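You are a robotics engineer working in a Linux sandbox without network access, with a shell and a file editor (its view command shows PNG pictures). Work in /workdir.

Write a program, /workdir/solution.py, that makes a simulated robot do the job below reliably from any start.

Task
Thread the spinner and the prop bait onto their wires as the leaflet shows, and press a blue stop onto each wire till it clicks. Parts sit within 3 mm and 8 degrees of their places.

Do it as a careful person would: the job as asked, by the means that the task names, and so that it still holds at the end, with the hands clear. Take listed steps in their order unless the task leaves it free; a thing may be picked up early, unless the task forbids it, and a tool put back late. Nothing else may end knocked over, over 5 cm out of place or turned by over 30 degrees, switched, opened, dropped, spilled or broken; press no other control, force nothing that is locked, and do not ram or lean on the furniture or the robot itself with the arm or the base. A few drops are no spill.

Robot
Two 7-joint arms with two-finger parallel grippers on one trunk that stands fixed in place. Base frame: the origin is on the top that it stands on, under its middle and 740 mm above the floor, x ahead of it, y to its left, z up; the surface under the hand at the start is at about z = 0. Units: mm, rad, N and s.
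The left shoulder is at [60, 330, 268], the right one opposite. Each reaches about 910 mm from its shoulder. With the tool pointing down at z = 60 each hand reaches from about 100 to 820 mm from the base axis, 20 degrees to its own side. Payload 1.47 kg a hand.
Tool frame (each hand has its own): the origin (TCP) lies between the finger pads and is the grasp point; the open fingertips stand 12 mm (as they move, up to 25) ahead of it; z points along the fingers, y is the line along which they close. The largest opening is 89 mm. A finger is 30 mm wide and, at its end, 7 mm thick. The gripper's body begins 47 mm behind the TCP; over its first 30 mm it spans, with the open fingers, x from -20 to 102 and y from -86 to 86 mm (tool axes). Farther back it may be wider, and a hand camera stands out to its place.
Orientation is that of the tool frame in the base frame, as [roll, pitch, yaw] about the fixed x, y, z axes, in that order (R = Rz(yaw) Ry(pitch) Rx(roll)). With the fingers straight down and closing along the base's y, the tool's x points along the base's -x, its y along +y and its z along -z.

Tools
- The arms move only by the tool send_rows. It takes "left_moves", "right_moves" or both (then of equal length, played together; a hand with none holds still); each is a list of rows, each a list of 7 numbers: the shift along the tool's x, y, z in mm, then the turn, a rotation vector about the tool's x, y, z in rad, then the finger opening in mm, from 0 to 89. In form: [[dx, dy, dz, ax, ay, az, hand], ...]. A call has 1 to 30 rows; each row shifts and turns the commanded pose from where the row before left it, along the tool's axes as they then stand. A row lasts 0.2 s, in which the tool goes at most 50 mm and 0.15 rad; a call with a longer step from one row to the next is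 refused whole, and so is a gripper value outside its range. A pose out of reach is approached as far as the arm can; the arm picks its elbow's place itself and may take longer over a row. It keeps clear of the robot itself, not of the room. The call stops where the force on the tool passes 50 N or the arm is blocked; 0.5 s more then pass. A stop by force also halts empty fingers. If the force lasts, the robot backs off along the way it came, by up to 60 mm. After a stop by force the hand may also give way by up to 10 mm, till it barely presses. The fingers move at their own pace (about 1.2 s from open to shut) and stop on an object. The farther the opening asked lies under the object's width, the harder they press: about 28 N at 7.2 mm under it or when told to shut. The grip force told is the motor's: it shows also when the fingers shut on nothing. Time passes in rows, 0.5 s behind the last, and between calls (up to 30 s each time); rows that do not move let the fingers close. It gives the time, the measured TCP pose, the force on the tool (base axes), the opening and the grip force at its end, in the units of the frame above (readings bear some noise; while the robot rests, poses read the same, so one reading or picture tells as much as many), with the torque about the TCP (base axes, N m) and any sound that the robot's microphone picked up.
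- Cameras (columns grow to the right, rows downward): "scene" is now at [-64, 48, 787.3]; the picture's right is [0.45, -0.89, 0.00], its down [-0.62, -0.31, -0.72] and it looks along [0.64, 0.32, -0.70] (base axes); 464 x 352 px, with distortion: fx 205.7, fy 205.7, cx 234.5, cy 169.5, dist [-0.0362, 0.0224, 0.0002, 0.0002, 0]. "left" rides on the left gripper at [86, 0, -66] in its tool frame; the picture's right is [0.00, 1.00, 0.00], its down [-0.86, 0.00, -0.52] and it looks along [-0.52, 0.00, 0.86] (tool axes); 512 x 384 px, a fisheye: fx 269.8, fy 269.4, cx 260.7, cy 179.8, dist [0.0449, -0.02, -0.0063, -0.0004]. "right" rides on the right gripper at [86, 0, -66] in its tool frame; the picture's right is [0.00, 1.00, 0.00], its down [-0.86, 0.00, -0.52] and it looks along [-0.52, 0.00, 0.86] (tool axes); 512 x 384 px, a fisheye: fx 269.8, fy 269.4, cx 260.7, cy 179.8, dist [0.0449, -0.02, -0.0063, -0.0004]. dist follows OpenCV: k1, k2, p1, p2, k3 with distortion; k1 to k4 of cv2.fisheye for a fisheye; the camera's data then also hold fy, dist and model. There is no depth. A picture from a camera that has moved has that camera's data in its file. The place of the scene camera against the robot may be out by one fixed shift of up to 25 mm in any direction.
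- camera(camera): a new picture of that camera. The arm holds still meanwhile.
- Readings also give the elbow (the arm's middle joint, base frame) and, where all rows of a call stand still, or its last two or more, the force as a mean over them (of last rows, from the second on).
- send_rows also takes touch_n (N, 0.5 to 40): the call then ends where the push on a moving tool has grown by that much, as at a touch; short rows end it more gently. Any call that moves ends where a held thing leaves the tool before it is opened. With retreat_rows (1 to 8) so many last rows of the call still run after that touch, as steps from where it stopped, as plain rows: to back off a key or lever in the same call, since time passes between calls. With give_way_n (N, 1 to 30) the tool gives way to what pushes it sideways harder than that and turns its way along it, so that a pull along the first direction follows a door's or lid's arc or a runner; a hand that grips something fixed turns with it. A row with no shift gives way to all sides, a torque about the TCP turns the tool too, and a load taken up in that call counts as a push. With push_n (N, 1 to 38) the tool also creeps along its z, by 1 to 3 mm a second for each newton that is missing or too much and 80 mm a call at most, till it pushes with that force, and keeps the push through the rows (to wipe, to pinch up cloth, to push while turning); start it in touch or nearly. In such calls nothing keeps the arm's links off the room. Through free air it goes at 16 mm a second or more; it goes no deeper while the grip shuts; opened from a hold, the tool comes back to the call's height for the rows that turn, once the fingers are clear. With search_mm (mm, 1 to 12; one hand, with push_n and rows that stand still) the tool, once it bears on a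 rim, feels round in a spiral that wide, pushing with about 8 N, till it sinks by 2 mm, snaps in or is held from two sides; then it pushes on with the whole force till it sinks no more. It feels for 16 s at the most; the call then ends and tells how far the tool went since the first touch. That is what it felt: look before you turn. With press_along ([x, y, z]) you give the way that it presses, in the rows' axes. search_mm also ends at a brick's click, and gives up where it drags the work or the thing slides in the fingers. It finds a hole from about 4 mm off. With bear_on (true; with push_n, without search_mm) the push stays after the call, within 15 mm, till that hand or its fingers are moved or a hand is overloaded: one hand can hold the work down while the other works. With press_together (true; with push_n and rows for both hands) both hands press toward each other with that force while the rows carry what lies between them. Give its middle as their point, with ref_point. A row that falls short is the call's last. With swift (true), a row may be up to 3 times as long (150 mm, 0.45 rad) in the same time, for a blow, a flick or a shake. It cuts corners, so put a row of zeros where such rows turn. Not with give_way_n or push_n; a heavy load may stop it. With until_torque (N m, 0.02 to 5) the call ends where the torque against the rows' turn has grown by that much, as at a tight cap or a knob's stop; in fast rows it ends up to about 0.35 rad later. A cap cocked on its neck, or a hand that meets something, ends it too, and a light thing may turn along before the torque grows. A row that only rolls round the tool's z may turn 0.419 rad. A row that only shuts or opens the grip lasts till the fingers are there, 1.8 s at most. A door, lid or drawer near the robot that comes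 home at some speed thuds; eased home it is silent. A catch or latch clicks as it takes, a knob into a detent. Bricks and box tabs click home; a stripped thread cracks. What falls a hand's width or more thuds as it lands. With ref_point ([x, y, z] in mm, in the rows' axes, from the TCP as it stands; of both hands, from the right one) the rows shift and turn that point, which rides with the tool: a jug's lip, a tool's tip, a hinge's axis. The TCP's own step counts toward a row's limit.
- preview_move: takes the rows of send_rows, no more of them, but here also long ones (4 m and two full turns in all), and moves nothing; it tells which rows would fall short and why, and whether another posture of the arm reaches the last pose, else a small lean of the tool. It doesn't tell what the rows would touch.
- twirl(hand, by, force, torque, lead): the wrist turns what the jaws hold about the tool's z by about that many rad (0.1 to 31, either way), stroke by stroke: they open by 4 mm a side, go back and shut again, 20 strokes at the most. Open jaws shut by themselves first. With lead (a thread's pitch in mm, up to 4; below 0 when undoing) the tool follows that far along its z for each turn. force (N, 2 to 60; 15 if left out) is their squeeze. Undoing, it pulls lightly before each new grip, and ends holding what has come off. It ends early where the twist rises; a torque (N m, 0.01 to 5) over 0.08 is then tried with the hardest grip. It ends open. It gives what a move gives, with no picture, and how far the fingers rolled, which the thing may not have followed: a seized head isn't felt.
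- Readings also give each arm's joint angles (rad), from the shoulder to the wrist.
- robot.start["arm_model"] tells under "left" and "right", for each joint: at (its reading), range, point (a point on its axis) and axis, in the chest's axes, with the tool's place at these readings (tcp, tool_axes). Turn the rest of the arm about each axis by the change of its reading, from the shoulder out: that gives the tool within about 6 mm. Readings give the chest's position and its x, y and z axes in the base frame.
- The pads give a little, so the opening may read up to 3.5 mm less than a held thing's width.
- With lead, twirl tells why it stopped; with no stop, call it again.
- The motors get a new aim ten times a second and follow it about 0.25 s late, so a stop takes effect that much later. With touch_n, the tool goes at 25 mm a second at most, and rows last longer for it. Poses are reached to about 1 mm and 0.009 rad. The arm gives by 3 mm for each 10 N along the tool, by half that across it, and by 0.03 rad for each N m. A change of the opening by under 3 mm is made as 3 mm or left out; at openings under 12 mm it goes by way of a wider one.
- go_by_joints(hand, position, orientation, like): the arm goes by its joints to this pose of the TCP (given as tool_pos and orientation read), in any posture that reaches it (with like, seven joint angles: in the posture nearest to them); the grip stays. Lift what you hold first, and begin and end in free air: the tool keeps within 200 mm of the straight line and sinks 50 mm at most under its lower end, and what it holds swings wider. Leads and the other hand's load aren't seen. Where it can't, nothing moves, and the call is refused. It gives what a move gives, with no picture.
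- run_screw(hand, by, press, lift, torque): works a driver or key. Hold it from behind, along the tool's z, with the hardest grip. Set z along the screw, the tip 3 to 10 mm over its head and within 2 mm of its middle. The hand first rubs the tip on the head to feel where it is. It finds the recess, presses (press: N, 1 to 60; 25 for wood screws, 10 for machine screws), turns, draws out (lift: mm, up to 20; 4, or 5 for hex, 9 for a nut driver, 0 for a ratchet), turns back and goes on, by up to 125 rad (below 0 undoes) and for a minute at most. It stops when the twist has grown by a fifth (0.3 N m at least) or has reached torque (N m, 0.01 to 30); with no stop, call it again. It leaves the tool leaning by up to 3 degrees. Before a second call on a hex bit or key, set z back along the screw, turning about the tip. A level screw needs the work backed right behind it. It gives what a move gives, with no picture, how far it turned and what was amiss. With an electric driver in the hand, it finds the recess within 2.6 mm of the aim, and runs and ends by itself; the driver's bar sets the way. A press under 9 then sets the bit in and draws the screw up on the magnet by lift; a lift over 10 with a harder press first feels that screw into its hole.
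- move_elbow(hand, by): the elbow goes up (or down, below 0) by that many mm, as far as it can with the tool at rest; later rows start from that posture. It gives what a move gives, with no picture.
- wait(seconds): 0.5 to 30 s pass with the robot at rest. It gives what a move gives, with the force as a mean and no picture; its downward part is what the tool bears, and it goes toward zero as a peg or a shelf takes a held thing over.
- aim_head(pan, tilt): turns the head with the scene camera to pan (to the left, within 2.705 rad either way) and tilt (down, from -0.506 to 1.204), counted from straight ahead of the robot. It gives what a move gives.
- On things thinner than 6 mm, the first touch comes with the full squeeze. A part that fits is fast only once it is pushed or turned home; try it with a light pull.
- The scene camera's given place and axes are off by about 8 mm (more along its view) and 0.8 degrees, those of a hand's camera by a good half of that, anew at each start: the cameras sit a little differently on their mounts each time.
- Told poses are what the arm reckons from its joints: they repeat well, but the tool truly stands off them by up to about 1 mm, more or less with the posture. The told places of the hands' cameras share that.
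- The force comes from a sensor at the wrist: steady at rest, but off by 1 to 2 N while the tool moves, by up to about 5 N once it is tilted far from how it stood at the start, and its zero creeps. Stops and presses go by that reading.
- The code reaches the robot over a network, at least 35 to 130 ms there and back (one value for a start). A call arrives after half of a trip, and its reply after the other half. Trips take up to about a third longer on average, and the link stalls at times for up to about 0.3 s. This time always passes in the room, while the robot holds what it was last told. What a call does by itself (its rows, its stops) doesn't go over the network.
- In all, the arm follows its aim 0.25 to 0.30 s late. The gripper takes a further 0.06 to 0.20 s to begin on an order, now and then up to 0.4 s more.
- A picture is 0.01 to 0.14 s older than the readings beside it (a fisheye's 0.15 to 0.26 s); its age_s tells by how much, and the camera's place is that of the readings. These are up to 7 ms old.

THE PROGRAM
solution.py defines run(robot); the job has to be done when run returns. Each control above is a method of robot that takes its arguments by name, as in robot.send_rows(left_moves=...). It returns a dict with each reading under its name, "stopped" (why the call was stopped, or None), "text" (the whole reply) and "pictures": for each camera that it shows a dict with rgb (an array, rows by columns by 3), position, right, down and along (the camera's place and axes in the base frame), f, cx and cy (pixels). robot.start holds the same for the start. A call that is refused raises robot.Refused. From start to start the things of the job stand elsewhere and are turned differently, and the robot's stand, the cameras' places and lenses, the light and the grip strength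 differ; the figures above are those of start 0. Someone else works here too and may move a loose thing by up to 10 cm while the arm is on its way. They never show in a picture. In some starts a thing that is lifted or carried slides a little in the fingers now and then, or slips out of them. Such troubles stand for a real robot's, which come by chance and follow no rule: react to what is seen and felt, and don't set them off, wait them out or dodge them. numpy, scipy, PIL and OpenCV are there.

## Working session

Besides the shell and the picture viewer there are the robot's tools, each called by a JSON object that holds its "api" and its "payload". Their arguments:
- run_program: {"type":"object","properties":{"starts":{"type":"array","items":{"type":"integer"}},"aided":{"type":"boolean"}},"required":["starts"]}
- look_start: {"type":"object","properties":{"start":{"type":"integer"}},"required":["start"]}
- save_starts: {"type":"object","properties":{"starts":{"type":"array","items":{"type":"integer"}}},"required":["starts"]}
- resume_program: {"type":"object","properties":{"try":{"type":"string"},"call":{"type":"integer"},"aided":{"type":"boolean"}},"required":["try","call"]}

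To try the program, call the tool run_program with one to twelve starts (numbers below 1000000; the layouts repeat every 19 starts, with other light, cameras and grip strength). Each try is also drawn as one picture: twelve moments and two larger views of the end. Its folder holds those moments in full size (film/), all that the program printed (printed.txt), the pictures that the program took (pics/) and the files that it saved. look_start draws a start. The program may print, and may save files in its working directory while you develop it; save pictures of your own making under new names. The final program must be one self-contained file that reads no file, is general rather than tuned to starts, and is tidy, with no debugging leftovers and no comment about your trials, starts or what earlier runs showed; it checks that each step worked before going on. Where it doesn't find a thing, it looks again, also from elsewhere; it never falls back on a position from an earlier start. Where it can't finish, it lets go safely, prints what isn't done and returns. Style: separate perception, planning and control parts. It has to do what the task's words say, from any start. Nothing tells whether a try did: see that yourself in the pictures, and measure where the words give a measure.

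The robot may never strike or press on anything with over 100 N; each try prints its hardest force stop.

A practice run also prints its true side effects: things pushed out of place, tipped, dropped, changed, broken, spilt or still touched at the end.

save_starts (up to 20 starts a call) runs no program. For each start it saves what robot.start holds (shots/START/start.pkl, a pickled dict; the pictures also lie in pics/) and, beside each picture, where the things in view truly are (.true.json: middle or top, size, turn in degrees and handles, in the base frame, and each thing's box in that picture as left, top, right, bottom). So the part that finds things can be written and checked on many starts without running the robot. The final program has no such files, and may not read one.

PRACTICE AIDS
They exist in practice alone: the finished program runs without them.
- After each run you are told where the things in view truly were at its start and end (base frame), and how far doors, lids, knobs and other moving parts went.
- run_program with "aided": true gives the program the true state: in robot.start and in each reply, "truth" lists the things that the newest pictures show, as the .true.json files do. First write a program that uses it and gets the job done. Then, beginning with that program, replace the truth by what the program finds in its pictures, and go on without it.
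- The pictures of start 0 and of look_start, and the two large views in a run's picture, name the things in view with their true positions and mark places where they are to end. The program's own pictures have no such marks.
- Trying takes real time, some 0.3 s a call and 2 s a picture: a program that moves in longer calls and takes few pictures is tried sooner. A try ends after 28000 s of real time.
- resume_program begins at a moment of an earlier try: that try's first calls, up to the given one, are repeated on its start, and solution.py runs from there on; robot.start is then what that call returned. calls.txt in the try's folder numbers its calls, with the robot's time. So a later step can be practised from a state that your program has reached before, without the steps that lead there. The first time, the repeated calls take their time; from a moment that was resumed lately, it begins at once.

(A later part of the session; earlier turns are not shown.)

View /workdir/tmp/a.png

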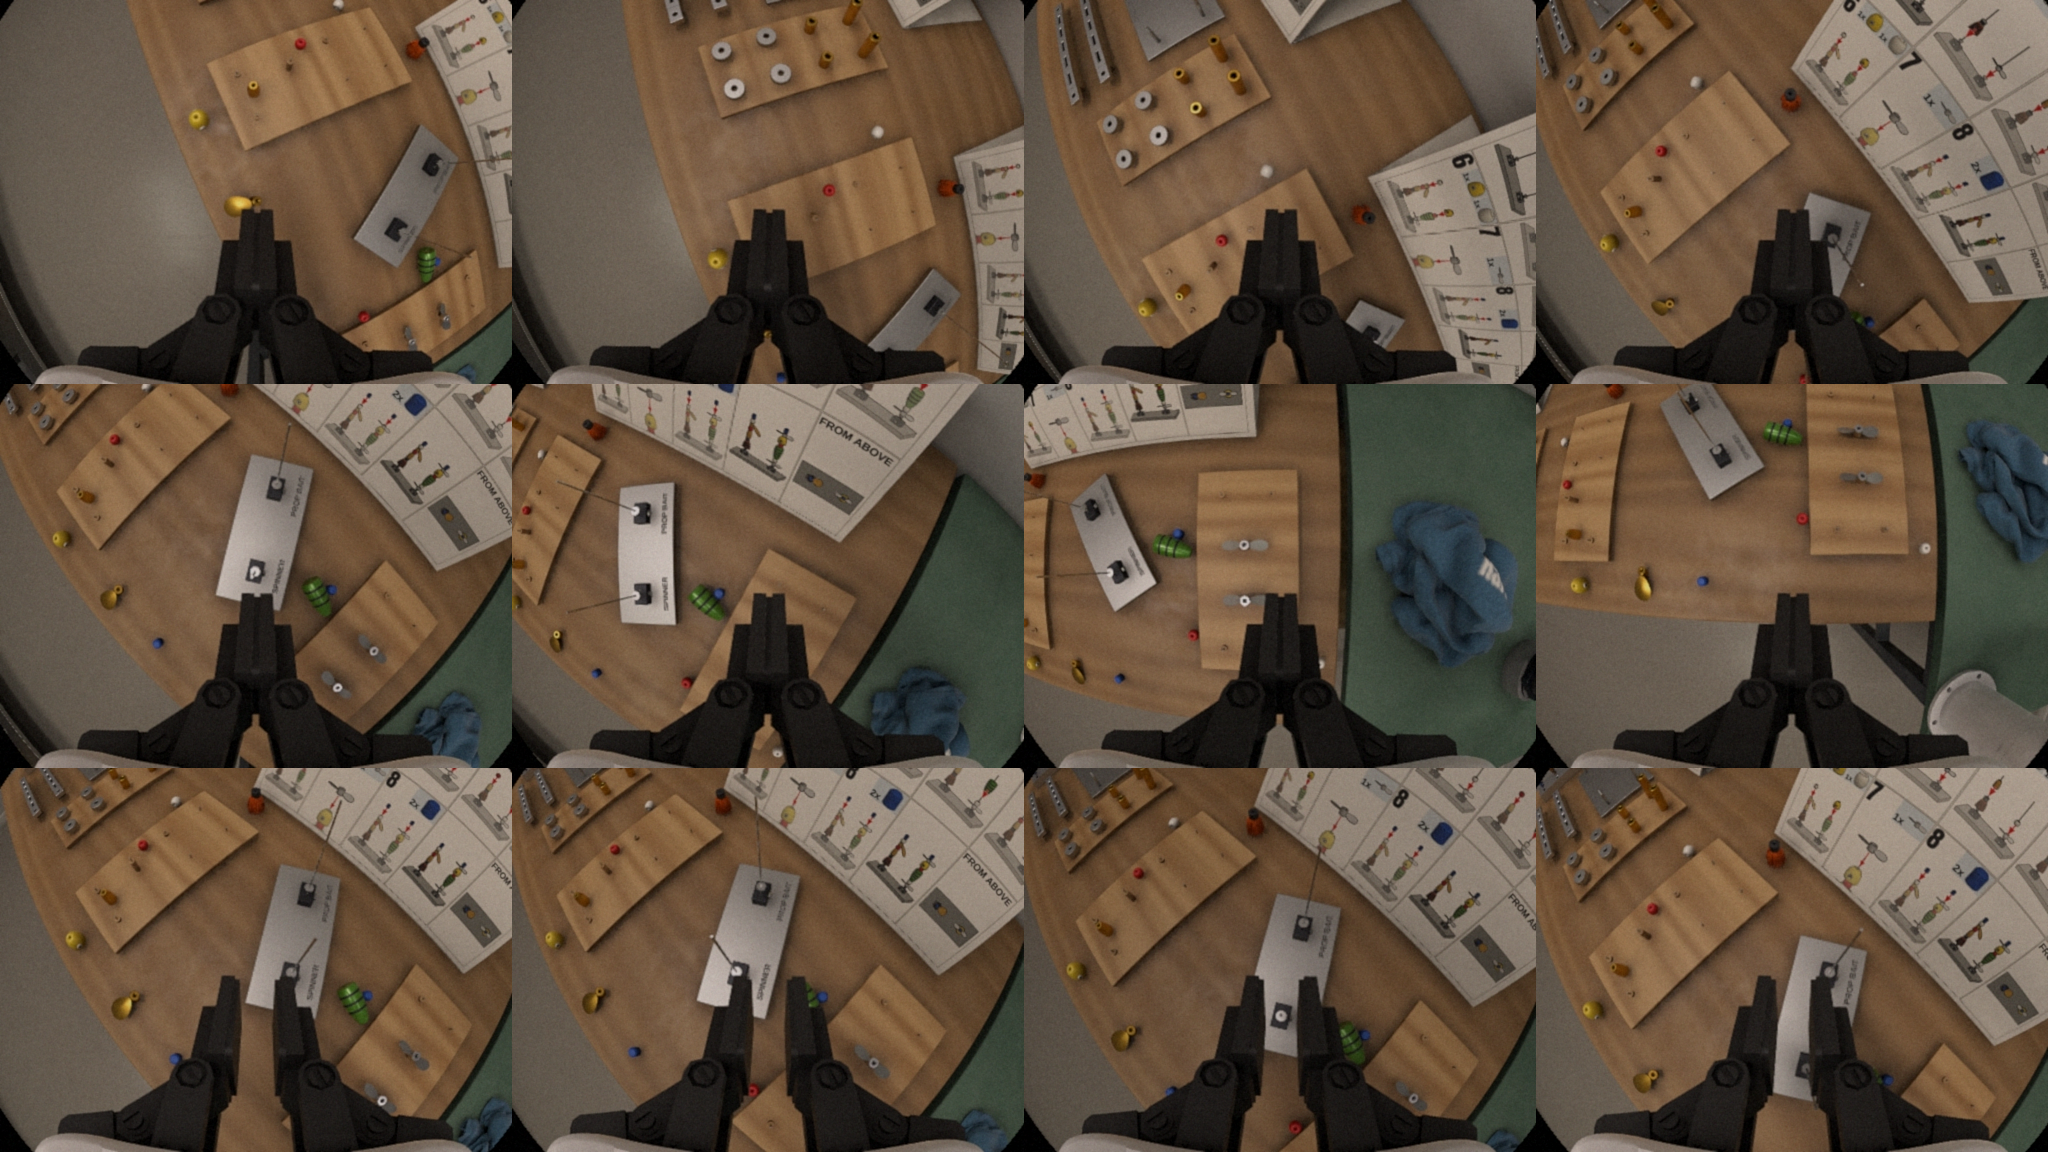

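{"api": "run_program", "payload": {"starts": [0,3,5,7,12,14,18,21], "aided": true}}

```text
start 0: the program ran to its end; ended at 140 s after 123 calls; force stops 0; side effects: none; picture: runs/010_start0/film.png
truly, at the start (base frame, mm): wire holder middle [643.0, 297.0, 88.0], turned -134.0 degrees; lure skirt middle [578.0, 341.0, 21.0], turned -118.0 degrees; bullet weight middle [759.0, 444.0, 26.0], turned -159.0 degrees; red bead middle [488.0, 302.0, 7.0], turned -147.0 degrees; spinner blade middle [731.0, 573.0, 11.0], turned -137.0 degrees; white bead middle [484.0, 129.0, 19.0], turned -80.0 degrees; lure propeller middle [456.0, 230.0, 26.0], turned -137.0 degrees; white bead middle [570.0, 539.0, 7.0], turned -122.0 degrees; striped lure body middle [467.0, 356.0, 24.0], turned -154.0 degrees; red bead middle [499.0, 500.0, 7.0], turned 39.0 degrees; lure head middle [841.0, 439.0, 13.0], turned 175.0 degrees; lure propeller middle [499.0, 184.0, 26.0], turned -137.0 degrees; wire stop middle [578.0, 404.0, 7.0], turned -1.0 degrees; wire stop middle [313.0, 327.0, 7.0], turned 168.0 degrees; blue t-shirt middle [241.0, 24.0, 30.0], its own corners (two of the hem, then the upper outer ends) [[345.0, 79.0, 3.0], [204.0, 67.0, 2.0], [205.0, 47.0, 14.0], [321.0, -2.0, 1.0]], the middle of its top edge [176.0, -1.0, 5.0], 19% lying open; lure parts board middle [478.0, 206.0, 14.0], turned -137.0 degrees
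truly, at the end (base frame, mm): wire holder middle [643.0, 297.0, 88.0], turned -134.0 degrees; lure skirt middle [578.0, 341.0, 21.0], turned -118.0 degrees; bullet weight middle [759.0, 444.0, 26.0], turned -159.0 degrees; red bead middle [488.0, 302.0, 7.0], turned -147.0 degrees; spinner blade middle [731.0, 573.0, 11.0], turned -137.0 degrees; white bead middle [484.0, 129.0, 19.0], turned -80.0 degrees; lure propeller middle [456.0, 230.0, 26.0], turned -137.0 degrees; white bead middle [570.0, 539.0, 7.0], turned -122.0 degrees; striped lure body middle [467.0, 356.0, 24.0], turned -154.0 degrees; red bead middle [499.0, 500.0, 7.0], turned 39.0 degrees; lure head middle [841.0, 439.0, 13.0], turned 175.0 degrees; lure propeller middle [499.0, 184.0, 26.0], turned -137.0 degrees; wire stop middle [578.0, 404.0, 7.0], turned -1.0 degrees; wire stop middle [313.0, 327.0, 7.0], turned 168.0 degrees; lure parts board middle [478.0, 206.0, 14.0], turned -137.0 degrees; blue t-shirt middle [241.0, 24.0, 30.0], its own corners (two of the hem, then the upper outer ends) [[345.0, 79.0, 3.0], [204.0, 67.0, 2.0], [205.0, 47.0, 14.0], [321.0, -2.0, 1.0]], the middle of its top edge [176.0, -1.0, 5.0], 19% lying open
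survey done 26.119990825653076
jump [665.7  332.97 262.37] want [ 1.15  0.39 -1.11  2.12  1.48  0.19 -1.17] got [ 1.29  0.28 -1.25  2.15  1.07  0.17 -0.84] None 29.0
jump [596.23 261.03 262.37] want [ 1.76  0.18 -1.45  2.42  1.06 -0.11 -0.71] got [ 2.08  0.34 -1.85  2.4   0.96  0.1  -0.57] None 36.7
done 120.4309995174408

start 3: the program ran to its end; ended at 136 s after 117 calls; force stops 0; side effects: none; picture: runs/010_start3/film.png
truly, at the start (base frame, mm): wire holder middle [568.0, 380.0, 88.0], turned 171.0 degrees; lure skirt middle [694.0, 271.0, 21.0], turned -8.0 degrees; bullet weight middle [892.0, 425.0, 14.0], turned 169.0 degrees; red bead middle [689.0, 325.0, 7.0], turned 15.0 degrees; spinner blade middle [807.0, 401.0, 16.0], turned -27.0 degrees; white bead middle [648.0, 215.0, 7.0], turned 39.0 degrees; lure propeller middle [371.0, 269.0, 26.0], turned -122.0 degrees; white bead middle [716.0, 353.0, 7.0], turned 9.0 degrees; striped lure body middle [338.0, 286.0, 36.0], turned 142.0 degrees; red bead middle [610.0, 580.0, 7.0], turned 158.0 degrees; lure head middle [838.0, 521.0, 13.0], turned 152.0 degrees; lure propeller middle [425.0, 236.0, 26.0], turned -122.0 degrees; wire stop middle [620.0, 661.0, 7.0], turned -17.0 degrees; wire stop middle [612.0, 227.0, 7.0], turned 93.0 degrees; blue t-shirt middle [241.0, 24.0, 30.0], its own corners (two of the hem, then the upper outer ends) [[345.0, 79.0, 3.0], [204.0, 67.0, 2.0], [205.0, 47.0, 14.0], [321.0, -2.0, 1.0]], the middle of its top edge [176.0, -1.0, 5.0], 19% lying open; lure parts board middle [399.0, 252.0, 14.0], turned -122.0 degrees
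truly, at the end (base frame, mm): wire holder middle [568.0, 380.0, 88.0], turned 171.0 degrees; lure skirt middle [694.0, 271.0, 21.0], turned -8.0 degrees; bullet weight middle [892.0, 425.0, 14.0], turned 169.0 degrees; red bead middle [689.0, 325.0, 7.0], turned 15.0 degrees; spinner blade middle [807.0, 401.0, 16.0], turned -27.0 degrees; white bead middle [648.0, 215.0, 7.0], turned 39.0 degrees; lure propeller middle [371.0, 269.0, 26.0], turned -122.0 degrees; white bead middle [716.0, 353.0, 7.0], turned 9.0 degrees; striped lure body middle [338.0, 286.0, 36.0], turned 142.0 degrees; red bead middle [610.0, 580.0, 7.0], turned 158.0 degrees; lure head middle [838.0, 521.0, 13.0], turned 152.0 degrees; lure propeller middle [425.0, 236.0, 26.0], turned -122.0 degrees; wire stop middle [620.0, 661.0, 7.0], turned -17.0 degrees; wire stop middle [612.0, 227.0, 7.0], turned 93.0 degrees; leaflet middle [777.0, 163.0, 133.0], turned -135.0 degrees; lure parts board middle [399.0, 252.0, 14.0], turned -122.0 degrees
survey done 26.458572387695312
jump [605.35 372.18 262.37] want [-0.64  0.02  0.72  2.35  1.31 -0.08 -1.26] got [-0.96 -0.17  0.97  2.37  1.01  0.11 -0.91] None 27.9
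no look bullet weight [892. 425.  14.]
done 115.92427945137024

start 5: the program ran to its end; ended at 135 s after 123 calls; force stops 0; side effects: none; picture: runs/010_start5/film.png
truly, at the start (base frame, mm): wire holder middle [590.0, 292.0, 88.0], turned -32.0 degrees; lure skirt middle [569.0, 438.0, 21.0], turned -130.0 degrees; bullet weight middle [541.0, 517.0, 14.0], turned 86.0 degrees; red bead middle [322.0, 199.0, 7.0], turned 114.0 degrees; spinner blade middle [750.0, 478.0, 18.0], turned -80.0 degrees; white bead middle [460.0, 334.0, 7.0], turned -92.0 degrees; lure propeller middle [415.0, 250.0, 26.0], turned -135.0 degrees; white bead middle [712.0, 300.0, 7.0], turned -74.0 degrees; striped lure body middle [470.0, 383.0, 24.0], turned 38.0 degrees; red bead middle [736.0, 432.0, 24.0], turned -62.0 degrees; lure head middle [844.0, 425.0, 13.0], turned 56.0 degrees; lure propeller middle [460.0, 205.0, 26.0], turned -135.0 degrees; wire stop middle [638.0, 628.0, 19.0], turned -116.0 degrees; wire stop middle [476.0, 73.0, 7.0], turned -7.0 degrees; lure parts board middle [438.0, 226.0, 14.0], turned -135.0 degrees; blue t-shirt middle [241.0, 24.0, 30.0], its own corners (two of the hem, then the upper outer ends) [[345.0, 79.0, 3.0], [204.0, 67.0, 2.0], [205.0, 47.0, 14.0], [321.0, -2.0, 1.0]], the middle of its top edge [176.0, -1.0, 5.0], 19% lying open
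truly, at the end (base frame, mm): wire holder middle [590.0, 292.0, 88.0], turned -32.0 degrees; lure skirt middle [569.0, 438.0, 21.0], turned -130.0 degrees; bullet weight middle [541.0, 517.0, 14.0], turned 86.0 degrees; red bead middle [322.0, 199.0, 7.0], turned 114.0 degrees; spinner blade middle [750.0, 478.0, 18.0], turned -80.0 degrees; white bead middle [460.0, 334.0, 7.0], turned -92.0 degrees; lure propeller middle [415.0, 250.0, 26.0], turned -135.0 degrees; white bead middle [712.0, 300.0, 7.0], turned -74.0 degrees; striped lure body middle [470.0, 383.0, 24.0], turned 38.0 degrees; lure head middle [844.0, 425.0, 13.0], turned 56.0 degrees; lure propeller middle [460.0, 205.0, 26.0], turned -135.0 degrees; wire stop middle [638.0, 628.0, 19.0], turned -116.0 degrees; wire stop middle [476.0, 73.0, 7.0], turned -7.0 degrees; lure parts board middle [438.0, 226.0, 14.0], turned -135.0 degrees; blue t-shirt middle [241.0, 24.0, 30.0], its own corners (two of the hem, then the upper outer ends) [[345.0, 79.0, 3.0], [204.0, 67.0, 2.0], [205.0, 47.0, 14.0], [321.0, -2.0, 1.0]], the middle of its top edge [176.0, -1.0, 5.0], 19% lying open; leaflet middle [777.0, 163.0, 133.0], turned -135.0 degrees
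survey done 29.885717391967773
jump [535.56 318.5  262.37] want [-1.01 -0.52  1.17  2.55  1.66  0.25 -1.25] got [-0.87 -0.58  0.97  2.56  1.35  0.32 -0.97] None 28.6
done 118.87968039512634

start 7: the program ran to its end; ended at 142 s after 117 calls; force stops 0; side effects: none; picture: runs/010_start7/film.png
truly, at the start (base frame, mm): wire holder middle [644.0, 282.0, 88.0], turned -143.0 degrees; lure skirt middle [886.0, 525.0, 14.0], turned 127.0 degrees; bullet weight middle [673.0, 518.0, 26.0], turned 86.0 degrees; red bead middle [567.0, 358.0, 7.0], turned -68.0 degrees; spinner blade middle [620.0, 646.0, 6.0], turned 152.0 degrees; white bead middle [594.0, 437.0, 7.0], turned 144.0 degrees; lure propeller middle [382.0, 267.0, 26.0], turned -144.0 degrees; white bead middle [748.0, 650.0, 7.0], turned -2.0 degrees; striped lure body middle [505.0, 308.0, 24.0], turned -173.0 degrees; red bead middle [430.0, 458.0, 7.0], turned 166.0 degrees; lure head middle [749.0, 439.0, 25.0], turned -167.0 degrees; lure propeller middle [419.0, 216.0, 26.0], turned -144.0 degrees; wire stop middle [792.0, 491.0, 19.0], turned 33.0 degrees; wire stop middle [450.0, 363.0, 7.0], turned -172.0 degrees; blue t-shirt middle [241.0, 24.0, 30.0], its own corners (two of the hem, then the upper outer ends) [[345.0, 79.0, 3.0], [204.0, 67.0, 2.0], [205.0, 47.0, 14.0], [321.0, -2.0, 1.0]], the middle of its top edge [176.0, -1.0, 5.0], 19% lying open; lure parts board middle [402.0, 240.0, 14.0], turned -144.0 degrees
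truly, at the end (base frame, mm): wire holder middle [644.0, 282.0, 88.0], turned -143.0 degrees; lure skirt middle [886.0, 525.0, 14.0], turned 127.0 degrees; bullet weight middle [673.0, 518.0, 26.0], turned 86.0 degrees; red bead middle [567.0, 358.0, 7.0], turned -68.0 degrees; spinner blade middle [620.0, 646.0, 6.0], turned 152.0 degrees; white bead middle [594.0, 437.0, 7.0], turned 144.0 degrees; lure propeller middle [382.0, 267.0, 26.0], turned -144.0 degrees; white bead middle [716.0, 706.0, 7.0], turned -5.0 degrees; striped lure body middle [505.0, 308.0, 24.0], turned -173.0 degrees; red bead middle [430.0, 458.0, 7.0], turned 166.0 degrees; lure head middle [749.0, 439.0, 25.0], turned -167.0 degrees; lure propeller middle [419.0, 216.0, 26.0], turned -144.0 degrees; wire stop middle [450.0, 363.0, 7.0], turned -172.0 degrees; lure parts board middle [402.0, 240.0, 14.0], turned -144.0 degrees; blue t-shirt middle [241.0, 24.0, 30.0], its own corners (two of the hem, then the upper outer ends) [[345.0, 79.0, 3.0], [204.0, 67.0, 2.0], [205.0, 47.0, 14.0], [321.0, -2.0, 1.0]], the middle of its top edge [176.0, -1.0, 5.0], 19% lying open; lure parts board middle [750.0, 519.0, 21.0], turned -134.0 degrees
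survey done 27.474844217300415
jump [671.9  312.09 262.37] want [ 1.18  0.44 -1.1   2.1   1.46  0.19 -1.1 ] got [ 1.29  0.34 -1.24  2.12  1.07  0.19 -0.78] None 29.2
jump [592.03 251.91 262.37] want [ 1.82  0.2  -1.49  2.43  1.06 -0.11 -0.68] got [ 2.08  0.39 -1.84  2.4   0.98  0.12 -0.55] None 36.9
no look lure skirt [886. 525.  14.]
done 119.40303945541382

start 12: the program ran to its end; ended at 127 s after 117 calls; force stops 0; side effects: none; picture: runs/010_start12/film.png
truly, at the start (base frame, mm): wire holder middle [619.0, 322.0, 88.0], turned -135.0 degrees; lure skirt middle [559.0, 503.0, 21.0], turned 50.0 degrees; bullet weight middle [759.0, 583.0, 14.0], turned -58.0 degrees; red bead middle [528.0, 428.0, 7.0], turned 173.0 degrees; spinner blade middle [547.0, 354.0, 6.0], turned 54.0 degrees; white bead middle [395.0, 169.0, 19.0], turned -61.0 degrees; lure propeller middle [395.0, 272.0, 26.0], turned -146.0 degrees; white bead middle [867.0, 425.0, 7.0], turned 25.0 degrees; striped lure body middle [340.0, 319.0, 36.0], turned 59.0 degrees; red bead middle [494.0, 543.0, 7.0], turned -154.0 degrees; lure head middle [640.0, 217.0, 13.0], turned 175.0 degrees; lure propeller middle [429.0, 220.0, 26.0], turned -146.0 degrees; wire stop middle [751.0, 383.0, 19.0], turned -174.0 degrees; wire stop middle [327.0, 220.0, 6.0], turned -178.0 degrees; blue t-shirt middle [241.0, 24.0, 30.0], its own corners (two of the hem, then the upper outer ends) [[345.0, 79.0, 3.0], [204.0, 67.0, 2.0], [205.0, 47.0, 14.0], [321.0, -2.0, 1.0]], the middle of its top edge [176.0, -1.0, 5.0], 19% lying open; lure parts board middle [413.0, 245.0, 14.0], turned -146.0 degrees
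truly, at the end (base frame, mm): wire holder middle [619.0, 322.0, 88.0], turned -135.0 degrees; lure skirt middle [559.0, 503.0, 21.0], turned 50.0 degrees; bullet weight middle [759.0, 583.0, 14.0], turned -58.0 degrees; red bead middle [528.0, 428.0, 7.0], turned 173.0 degrees; spinner blade middle [547.0, 354.0, 6.0], turned 54.0 degrees; white bead middle [395.0, 169.0, 19.0], turned -61.0 degrees; lure propeller middle [395.0, 272.0, 26.0], turned -146.0 degrees; white bead middle [867.0, 425.0, 7.0], turned 25.0 degrees; striped lure body middle [340.0, 319.0, 36.0], turned 59.0 degrees; red bead middle [494.0, 543.0, 7.0], turned -154.0 degrees; lure head middle [640.0, 217.0, 13.0], turned 175.0 degrees; lure propeller middle [429.0, 220.0, 26.0], turned -146.0 degrees; wire stop middle [751.0, 383.0, 19.0], turned -174.0 degrees; wire stop middle [327.0, 220.0, 6.0], turned -178.0 degrees; lure parts board middle [413.0, 245.0, 14.0], turned -146.0 degrees; blue t-shirt middle [241.0, 24.0, 30.0], its own corners (two of the hem, then the upper outer ends) [[345.0, 79.0, 3.0], [204.0, 67.0, 2.0], [205.0, 47.0, 14.0], [321.0, -2.0, 1.0]], the middle of its top edge [176.0, -1.0, 5.0], 19% lying open
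survey done 26.70053505897522
jump [642.32 357.36 262.37] want [ 1.15  0.27 -1.12  2.2   1.49  0.14 -1.28] got [ 1.46  0.12 -1.44  2.26  0.89  0.09 -0.78] None 28.2
jump [571.61 286.64 262.37] want [ 2.56  0.15 -2.42  2.62  0.18 -0.17 -0.01] got [ 2.63  0.27 -2.46  2.55  0.52  0.01 -0.29] None 35.2
no look lure head [640. 217.  13.]
done 107.61594820022583

start 14: the program ran to its end; ended at 132 s after 117 calls; force stops 0; side effects: none; picture: runs/010_start14/film.png
truly, at the start (base frame, mm): wire holder middle [627.0, 329.0, 88.0], turned -126.0 degrees; lure skirt middle [553.0, 493.0, 21.0], turned -139.0 degrees; bullet weight middle [659.0, 544.0, 26.0], turned -75.0 degrees; red bead middle [598.0, 482.0, 7.0], turned -124.0 degrees; spinner blade middle [558.0, 402.0, 6.0], turned -72.0 degrees; white bead middle [450.0, 48.0, 7.0], turned 30.0 degrees; lure propeller middle [415.0, 234.0, 26.0], turned -141.0 degrees; white bead middle [631.0, 208.0, 7.0], turned -38.0 degrees; striped lure body middle [308.0, 303.0, 24.0], turned 141.0 degrees; red bead middle [492.0, 297.0, 7.0], turned 129.0 degrees; lure head middle [798.0, 370.0, 13.0], turned 33.0 degrees; lure propeller middle [455.0, 185.0, 26.0], turned -141.0 degrees; wire stop middle [767.0, 501.0, 19.0], turned -114.0 degrees; wire stop middle [498.0, 370.0, 7.0], turned 53.0 degrees; blue t-shirt middle [241.0, 24.0, 30.0], its own corners (two of the hem, then the upper outer ends) [[345.0, 79.0, 3.0], [204.0, 67.0, 2.0], [205.0, 47.0, 14.0], [321.0, -2.0, 1.0]], the middle of its top edge [176.0, -1.0, 5.0], 19% lying open; lure parts board middle [436.0, 208.0, 14.0], turned -141.0 degrees
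truly, at the end (base frame, mm): wire holder middle [627.0, 329.0, 88.0], turned -126.0 degrees; lure skirt middle [553.0, 493.0, 21.0], turned -139.0 degrees; bullet weight middle [659.0, 544.0, 26.0], turned -75.0 degrees; red bead middle [598.0, 482.0, 7.0], turned -124.0 degrees; spinner blade middle [558.0, 402.0, 6.0], turned -72.0 degrees; white bead middle [450.0, 48.0, 7.0], turned 30.0 degrees; lure propeller middle [415.0, 234.0, 26.0], turned -141.0 degrees; white bead middle [631.0, 208.0, 7.0], turned -38.0 degrees; striped lure body middle [308.0, 303.0, 24.0], turned 141.0 degrees; red bead middle [492.0, 297.0, 7.0], turned 129.0 degrees; lure head middle [798.0, 370.0, 13.0], turned 33.0 degrees; lure propeller middle [455.0, 185.0, 26.0], turned -141.0 degrees; wire stop middle [767.0, 501.0, 19.0], turned -114.0 degrees; wire stop middle [498.0, 370.0, 7.0], turned 53.0 degrees; lure parts board middle [436.0, 208.0, 14.0], turned -141.0 degrees; lure parts board middle [688.0, 528.0, 21.0], turned -135.0 degrees
survey done 28.175275564193726
jump [644.35 369.45 262.37] want [ 1.12  0.28 -1.12  2.19  1.5   0.16 -1.3 ] got [ 1.37  0.12 -1.37  2.25  0.89  0.1  -0.8 ] None 29.0
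jump [585.57 288.55 262.37] want [ 2.04  0.11 -1.76  2.45  1.16 -0.14 -0.88] got [ 2.06  0.43 -1.9   2.41  1.22  0.2  -0.82] None 36.3
no look red bead [598. 482.   7.]
done 109.83870387077332

start 18: the program ran to its end; ended at 146 s after 123 calls; force stops 0; side effects: none; picture: runs/010_start18/film.png
truly, at the start (base frame, mm): wire holder middle [642.0, 316.0, 88.0], turned -135.0 degrees; lure skirt middle [887.0, 501.0, 21.0], turned -23.0 degrees; bullet weight middle [410.0, 467.0, 14.0], turned 126.0 degrees; red bead middle [426.0, 106.0, 7.0], turned -67.0 degrees; spinner blade middle [638.0, 505.0, 11.0], turned 79.0 degrees; white bead middle [480.0, 247.0, 19.0], turned 14.0 degrees; lure propeller middle [434.0, 247.0, 26.0], turned -130.0 degrees; white bead middle [654.0, 670.0, 7.0], turned 114.0 degrees; striped lure body middle [595.0, 414.0, 24.0], turned -63.0 degrees; red bead middle [762.0, 503.0, 19.0], turned 163.0 degrees; lure head middle [524.0, 404.0, 13.0], turned -106.0 degrees; lure propeller middle [482.0, 206.0, 26.0], turned -130.0 degrees; wire stop middle [549.0, 530.0, 7.0], turned -143.0 degrees; wire stop middle [357.0, 266.0, 19.0], turned -6.0 degrees; lure parts board middle [459.0, 225.0, 14.0], turned -130.0 degrees; leaflet middle [753.0, 158.0, 133.0], turned -134.0 degrees
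truly, at the end (base frame, mm): wire holder middle [642.0, 316.0, 88.0], turned -135.0 degrees; lure skirt middle [887.0, 501.0, 21.0], turned -23.0 degrees; bullet weight middle [410.0, 467.0, 14.0], turned 126.0 degrees; red bead middle [426.0, 106.0, 7.0], turned -67.0 degrees; spinner blade middle [638.0, 505.0, 11.0], turned 79.0 degrees; white bead middle [480.0, 247.0, 19.0], turned 14.0 degrees; lure propeller middle [434.0, 247.0, 26.0], turned -130.0 degrees; white bead middle [654.0, 670.0, 7.0], turned 114.0 degrees; striped lure body middle [595.0, 414.0, 24.0], turned -63.0 degrees; red bead middle [762.0, 503.0, 19.0], turned 163.0 degrees; lure head middle [524.0, 404.0, 13.0], turned -106.0 degrees; lure propeller middle [482.0, 206.0, 26.0], turned -130.0 degrees; wire stop middle [549.0, 530.0, 7.0], turned -143.0 degrees; wire stop middle [357.0, 266.0, 19.0], turned -6.0 degrees; lure parts board middle [459.0, 225.0, 14.0], turned -130.0 degrees; blue t-shirt middle [241.0, 24.0, 30.0], its own corners (two of the hem, then the upper outer ends) [[345.0, 79.0, 3.0], [204.0, 67.0, 2.0], [205.0, 47.0, 14.0], [321.0, -2.0, 1.0]], the middle of its top edge [176.0, -1.0, 5.0], 19% lying open
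survey done 25.407383918762207
jump [665.32 351.36 262.37] want [ 1.11  0.39 -1.1   2.12  1.5   0.21 -1.22] got [ 1.24  0.27 -1.23  2.15  1.09  0.18 -0.89] None 28.0
jump [594.61 280.64 262.37] want [ 1.76  0.14 -1.48  2.4   1.19 -0.11 -0.89] got [ 2.1   0.33 -1.9   2.4   1.03  0.11 -0.69] None 35.5
done 115.3333649635315

start 21: the program ran to its end; ended at 141 s after 123 calls; force stops 0; side effects: none; picture: runs/010_start21/film.png
truly, at the start (base frame, mm): wire holder middle [611.0, 316.0, 88.0], turned -109.0 degrees; lure skirt middle [741.0, 652.0, 21.0], turned 29.0 degrees; bullet weight middle [426.0, 367.0, 14.0], turned 96.0 degrees; red bead middle [422.0, 141.0, 19.0], turned 120.0 degrees; spinner blade middle [850.0, 518.0, 6.0], turned -54.0 degrees; white bead middle [470.0, 223.0, 19.0], turned 30.0 degrees; lure propeller middle [381.0, 252.0, 26.0], turned -142.0 degrees; white bead middle [521.0, 417.0, 7.0], turned -89.0 degrees; striped lure body middle [325.0, 293.0, 36.0], turned -105.0 degrees; red bead middle [704.0, 617.0, 19.0], turned 32.0 degrees; lure head middle [439.0, 474.0, 13.0], turned 61.0 degrees; lure propeller middle [419.0, 202.0, 26.0], turned -142.0 degrees; wire stop middle [738.0, 293.0, 7.0], turned 97.0 degrees; wire stop middle [348.0, 334.0, 19.0], turned -21.0 degrees; blue t-shirt middle [241.0, 24.0, 30.0], its own corners (two of the hem, then the upper outer ends) [[345.0, 79.0, 3.0], [204.0, 67.0, 2.0], [205.0, 47.0, 14.0], [321.0, -2.0, 1.0]], the middle of its top edge [176.0, -1.0, 5.0], 19% lying open; lure parts board middle [401.0, 226.0, 14.0], turned -142.0 degrees
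truly, at the end (base frame, mm): wire holder middle [611.0, 316.0, 88.0], turned -109.0 degrees; lure skirt middle [741.0, 652.0, 21.0], turned 29.0 degrees; bullet weight middle [426.0, 367.0, 14.0], turned 96.0 degrees; red bead middle [422.0, 141.0, 19.0], turned 120.0 degrees; spinner blade middle [850.0, 518.0, 6.0], turned -54.0 degrees; white bead middle [470.0, 223.0, 19.0], turned 30.0 degrees; lure propeller middle [381.0, 252.0, 26.0], turned -142.0 degrees; white bead middle [521.0, 417.0, 7.0], turned -89.0 degrees; striped lure body middle [325.0, 293.0, 36.0], turned -105.0 degrees; red bead middle [704.0, 617.0, 19.0], turned 32.0 degrees; lure head middle [439.0, 474.0, 13.0], turned 61.0 degrees; lure propeller middle [419.0, 202.0, 26.0], turned -142.0 degrees; wire stop middle [738.0, 293.0, 7.0], turned 97.0 degrees; wire stop middle [348.0, 334.0, 19.0], turned -21.0 degrees; lure parts board middle [401.0, 226.0, 14.0], turned -142.0 degrees; blue t-shirt middle [241.0, 24.0, 30.0], its own corners (two of the hem, then the upper outer ends) [[345.0, 79.0, 3.0], [204.0, 67.0, 2.0], [205.0, 47.0, 14.0], [321.0, -2.0, 1.0]], the middle of its top edge [176.0, -1.0, 5.0], 19% lying open
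survey done 27.783530235290527
jump [615.24 363.28 262.37] want [-0.21  0.04  0.31  2.33  1.22 -0.09 -1.16] got [-0.77 -0.1   0.79  2.37  0.75  0.06 -0.69] None 28.2
done 116.88900303840637
```

```bash
cd /workdir; ls; ls src runs; wc -l src/*.py *.py
```

```text
__pycache__
datalib.py
dev.py
explib.py
mont.py
mont2.py
pics
runs
shots
solution.py
src
start0
tmp
tools_truth.py
view.py
runs:
002_start1
003_start2
004_start2
005_start2
006_start2
007_start2
008_start12
008_start15
008_start6
008_start7
009_start15
009_start6
010_start0
010_start12
010_start14
010_start18
010_start21
010_start3
010_start5
010_start7

src:
a_geometry.py
b_camera.py
c_hand.py
k_kinematics.py
l_space.py
  109 src/a_geometry.py
   26 src/b_camera.py
   42 src/c_hand.py
   59 src/k_kinematics.py
   61 src/l_space.py
   72 datalib.py
    5 dev.py
   46 explib.py
   12 mont.py
   14 mont2.py
   55 solution.py
   15 tools_truth.py
   10 view.py
  526 total
```

```bash
cd /workdir; cat src/*.py
```

```text
"""Threads a spinner and a prop bait onto the two wires of their holder and caps both wires.

The file has five parts: geometry, the models of the parts, perception, planning and control.
Lengths are in mm, angles in rad, forces in N; places are in the robot's base frame.
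"""
import itertools
import math
from dataclasses import dataclass, field, replace

import cv2
import numpy as np
from scipy import ndimage
from scipy.optimize import least_squares
from scipy.spatial import cKDTree
from scipy.spatial.transform import Rotation

# ======================================================================================
# Geometry
# ======================================================================================

UP = np.array([0.0, 0.0, 1.0])


def unit(v):
    v = np.asarray(v, float)
    return v / np.maximum(np.linalg.norm(v, axis=-1, keepdims=True), 1e-12)


def norm(v):
    return float(np.linalg.norm(v))


def wrap(angle, period=2 * math.pi):
    return (angle + period / 2) % period - period / 2


def heading(azimuth):
    return np.array([math.cos(azimuth), math.sin(azimuth), 0.0])


def azimuth_of(v):
    return math.atan2(v[1], v[0])


def angle_between(a, b):
    return math.acos(float(np.clip(unit(a) @ unit(b), -1, 1)))


def turn(rotvec):
    return cv2.Rodrigues(np.asarray(rotvec, float))[0]


def rotvec_of(matrix):
    return Rotation.from_matrix(matrix).as_rotvec()


def turn_onto(a, b):
    """The least turn that takes direction a to direction b."""
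    axis = np.cross(a, b)
    if norm(axis) < 1e-9:
        return np.eye(3) if np.dot(a, b) > 0 else turn(frame_along(a)[:, 0] * math.pi)
    return turn(unit(axis) * angle_between(a, b))


def frame_along(z, hint=(1.0, 0.0, 0.0)):
    """Axes whose third is z and whose first lies as near to the hint as it can."""
    z = unit(z)
    x = np.asarray(hint, float) - z * (z @ hint)
    if norm(x) < 1e-3:
        x = np.cross(z, [0.0, 1.0, 0.0]) if abs(z[1]) < 0.9 else np.cross(z, UP)
    x = unit(x)
    return np.column_stack([x, np.cross(z, x), z])


def tool_axes(azimuth, lean):
    """Tool axes with level jaws, the fingers leaning toward the azimuth and the camera on that side."""
    h = heading(azimuth)
    z = h * math.sin(lean) - UP * math.cos(lean)
    x = h * math.cos(lean) + UP * math.sin(lean)
    return np.column_stack([x, np.cross(z, x), z])


@dataclass(frozen=True)
class Pose:
    p: np.ndarray
    R: np.ndarray

    def __matmul__(self, other):
        return Pose(self.p + self.R @ other.p, self.R @ other.R)

    def inverse(self):
        return Pose(-self.R.T @ self.p, self.R.T)

    def apply(self, points):
        return np.asarray(points) @ self.R.T + self.p

    def local(self, points):
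        return (np.asarray(points) - self.p) @ self.R

    def shifted(self, by):
        return Pose(self.p + by, self.R)

    def toward(self, other, share):
        return Pose(self.p + (other.p - self.p) * share,
                    self.R @ turn(rotvec_of(self.R.T @ other.R) * share))

    def gap(self, other):
        """Distance and angle to another pose."""
        return norm(other.p - self.p), norm(rotvec_of(self.R.T @ other.R))


@dataclass(frozen=True)
class Lens:
    """OpenCV's fisheye model."""
    focal: np.ndarray
    centre: np.ndarray
    dist: np.ndarray

    def _radius(self, theta):
        t2 = theta * theta
        k = self.dist
        return theta * (1 + t2 * (k[0] + t2 * (k[1] + t2 * (k[2] + t2 * k[3]))))

    def project(self, points):
        off_axis = np.maximum(np.hypot(points[..., 0], points[..., 1]), 1e-9)
        theta = np.arctan2(off_axis, points[..., 2])
        radius = self._radius(np.minimum(theta, 1.25)) + 3 * np.maximum(theta - 1.25, 0)
        return points[..., :2] * (radius / off_axis)[..., None] * self.focal + self.centre

    def rays(self, pixels):
        xy = (np.asarray(pixels, float) - self.centre) / self.focal
        radius = np.maximum(np.linalg.norm(xy, axis=-1), 1e-9)
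        theta = np.linspace(0, 1.25, 800)
        theta = np.interp(radius, self._radius(theta), theta)
        return np.concatenate([xy * (np.sin(theta) / radius)[..., None], np.cos(theta)[..., None]], -1)

# ======================================================================================
# Models of the hand and of the things
# ======================================================================================

CAMERA_PLACE = np.array([86.5, 0.0, -66.8])
CAMERA_PITCH = 0.544
PAD_HALF_WIDTH = 15.0


def tip_reach(opening):
    """How far the fingertips stand ahead of the TCP: they ride on 55 mm links."""
    return math.sqrt(55.0 ** 2 - (opening / 2 - 9.6) ** 2) - 30.0


def finger_boxes(opening):
    """Both fingers with their links, as (low corner, high corner) in the tool frame."""
    y, tip = opening / 2, tip_reach(opening)
    side = [((-15, y, tip - 14), (15, y + 7.5, tip)),
            ((-15, y, tip - 40), (15, y + 15, tip - 14)),
            ((-13, y, tip - 58), (13, y + 30, tip - 40)),
            ((-13, 0, -75), (13, min(y + 53, 86), tip - 58))]
    mirrored = [((lo[0], -hi[1], lo[2]), (hi[0], -lo[1], hi[2])) for lo, hi in side]
    return np.array(side + mirrored, float)


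PALM_BOXES = np.array([((-22, -56, -77), (22, 56, -47)),
                       ((-38, -56, -185), (40, 56, -77)),
                       ((-58, -24, -119), (-30, 24, -78)),
                       ((40, -8, -125), (80, 8, -85)),
                       ((70, -18, -102), (112, 18, -62))], float)


def box_corners(boxes):
    pick = np.array(list(itertools.product((0, 1), repeat=3)))
    return boxes[:, pick, np.arange(3)]


def box_distance(points, boxes):
    """Each point's signed distance from the nearest box."""
    out = np.abs(points[..., None, :] - boxes.mean(1)) - (boxes[:, 1] - boxes[:, 0]) / 2
    return (np.linalg.norm(np.maximum(out, 0), axis=-1) + np.minimum(out.max(-1), 0)).min(-1)


class Kinematics:
    """One arm's chain, worked on many postures at once."""

    def __init__(self, model, chest):
        self.at = np.array(model["at"])
        self.low, self.high = np.array(model["range"]).T
        self.points = chest.apply(model["point"])
        self.axes = unit(np.array(model["axis"]) @ chest.R.T)
        axes = Rotation.from_matrix(np.array(model["tool_axes"]).T).as_matrix()
        self.tool = chest @ Pose(np.array(model["tcp"]), axes)
        self.shoulder = self.points[0]
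        self._skew = np.array([np.cross(np.eye(3), a) for a in self.axes])

    def chain(self, q):
        """Joint points (n, 7, 3), joint axes (n, 7, 3), tool places (n, 3) and tool axes (n, 3, 3)."""
        change = np.atleast_2d(q) - self.at
        R, t = np.tile(np.eye(3), (len(change), 1, 1)), np.zeros((len(change), 3))
        points, axes = [], []
        for i, K in enumerate(self._skew):
            points.append(R @ self.points[i] + t)
            axes.append(R @ self.axes[i])
            a = change[:, i, None, None]
            R = R @ (np.eye(3) + np.sin(a) * K + (1 - np.cos(a)) * (K @ K))
            t = points[-1] - R @ self.points[i]
        return np.stack(points, 1), np.stack(axes, 1), R @ self.tool.p + t, R @ self.tool.R

    def pose(self, q):
        _, _, p, R = self.chain(q)
        return Pose(p[0], R[0])

    def jacobian(self, points, axes, p):
        return np.concatenate([np.cross(axes, p[:, None] - points) / 300, axes], 2).transpose(0, 2, 1)

    def solve(self, p, R, q, rounds=40, margin=0.06):
        """Postures near q for the tool poses (p, R), and which of them get there."""
        q = np.array(np.atleast_2d(q), float)
        p, R = np.broadcast_to(p, (len(q), 3)), np.broadcast_to(R, (len(q), 3, 3))
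        done = np.zeros(len(q), bool)
        for _ in range(rounds):
            live = np.flatnonzero(~done)
            if not len(live):
                break
            points, axes, tool_p, tool_R = self.chain(q[live])
            error = np.hstack([(p[live] - tool_p) / 300, rotvec_of(R[live] @ tool_R.transpose(0, 2, 1))])
            size = np.linalg.norm(error, axis=1)
            done[live] = size < 1e-3
            J = self.jacobian(points, axes, tool_p)
            damping = (1e-4 + 0.05 * size * size)[:, None, None] * np.eye(6)
            step = (J.transpose(0, 2, 1) @ np.linalg.solve(J @ J.transpose(0, 2, 1) + damping, error[..., None]))[..., 0]
            step *= np.minimum(1, 0.5 / np.maximum(np.abs(step).max(1), 1e-9))[:, None]
            q[live] = np.clip(q[live] + step, self.low + margin, self.high - margin)
        return q, done

    def dexterity(self, q):
        """The Jacobian's least singular value: near 0 the arm cannot move some way."""
        points, axes, p, _ = self.chain(q)
        return np.linalg.svd(self.jacobian(points, axes, p), compute_uv=False)[:, -1]


def segment_distance(points, a, b):
    """Distances (n, m) of m points from n segments."""
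    ab = (b - a)[:, None]
    ap = points[None] - a[:, None]
    along = np.clip((ap * ab).sum(-1) / np.maximum((ab * ab).sum(-1), 1e-9), 0, 1)
    return np.linalg.norm(ap - along[..., None] * ab, axis=-1)


class Space:
    """What stands on the bench, as points on its surfaces, and the room that is left for the arm."""

    PALM_MARGIN = 4.0

    def __init__(self, kinematics, points):
        self.kinematics = kinematics
        self.points = points
        self.tree = cKDTree(points)
        self.coarse = self._thinned(points, 5.0)
        self.tall = self._thinned(points[points[:, 2] > 45], 12.0)

    @staticmethod
    def _thinned(points, cell):
        points = points[np.argsort(-points[:, 2])]
        return points[np.unique(np.floor(points / cell), axis=0, return_index=True)[1]]

    def finger_room(self, tool, opening):
        near = self.points[self.tree.query_ball_point(tool.apply([0, 0, -10]), 45 + opening / 2 + 20)]
        if not len(near):
            return 20.0
        return float(min(20.0, box_distance(tool.local(near), finger_boxes(opening)).min()))

    def palm_room(self, tool, opening):
        boxes = np.concatenate([PALM_BOXES, finger_boxes(opening)[[3, 7]]])
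        room = tool.apply(box_corners(boxes).reshape(-1, 3))[:, 2].min()
        local = tool.local(self.coarse)
        near = local[(np.abs(local - [25, 0, -110]) < [110, 110, 105]).all(1)]
        if len(near):
            room = min(room, box_distance(near, boxes).min())
        return float(min(20.0, room - self.PALM_MARGIN))

    def hand_room(self, tool, opening):
        return min(self.finger_room(tool, opening), self.palm_room(tool, opening))

    def arm_room(self, q):
        """For each posture, how far the links from the shoulder to the flange stay from everything."""
        points, axes, p, R = self.kinematics.chain(q)
        shoulder, elbow, wrist = points[:, 1], points[:, 3], points[:, 5]
        forearm = wrist + axes[:, 4] * 260
        head, flange = p - 255 * R[:, :, 2], p - 195 * R[:, :, 2]
        across = 28 * axes[:, 5]
        links = [(shoulder, elbow, 75), (elbow, forearm, 62), (forearm, wrist + axes[:, 4] * 90, 56),
                 (forearm, wrist, 46), (wrist - across, wrist + across, 47),
                 (wrist, head, 46), (wrist, flange, 43), (head, flange, 42)]
        room = np.full(len(p), np.inf)
        for a, b, radius in links:
            room = np.minimum(room, np.minimum(a[:, 2], b[:, 2]) - radius - 20)
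            if len(self.tall) and min(a[:, 2].min(), b[:, 2].min()) < self.tall[:, 2].max() + radius + 40:
                room = np.minimum(room, segment_distance(self.tall, a, b).min(1) - radius)
        return np.minimum(room, 40.0)
```

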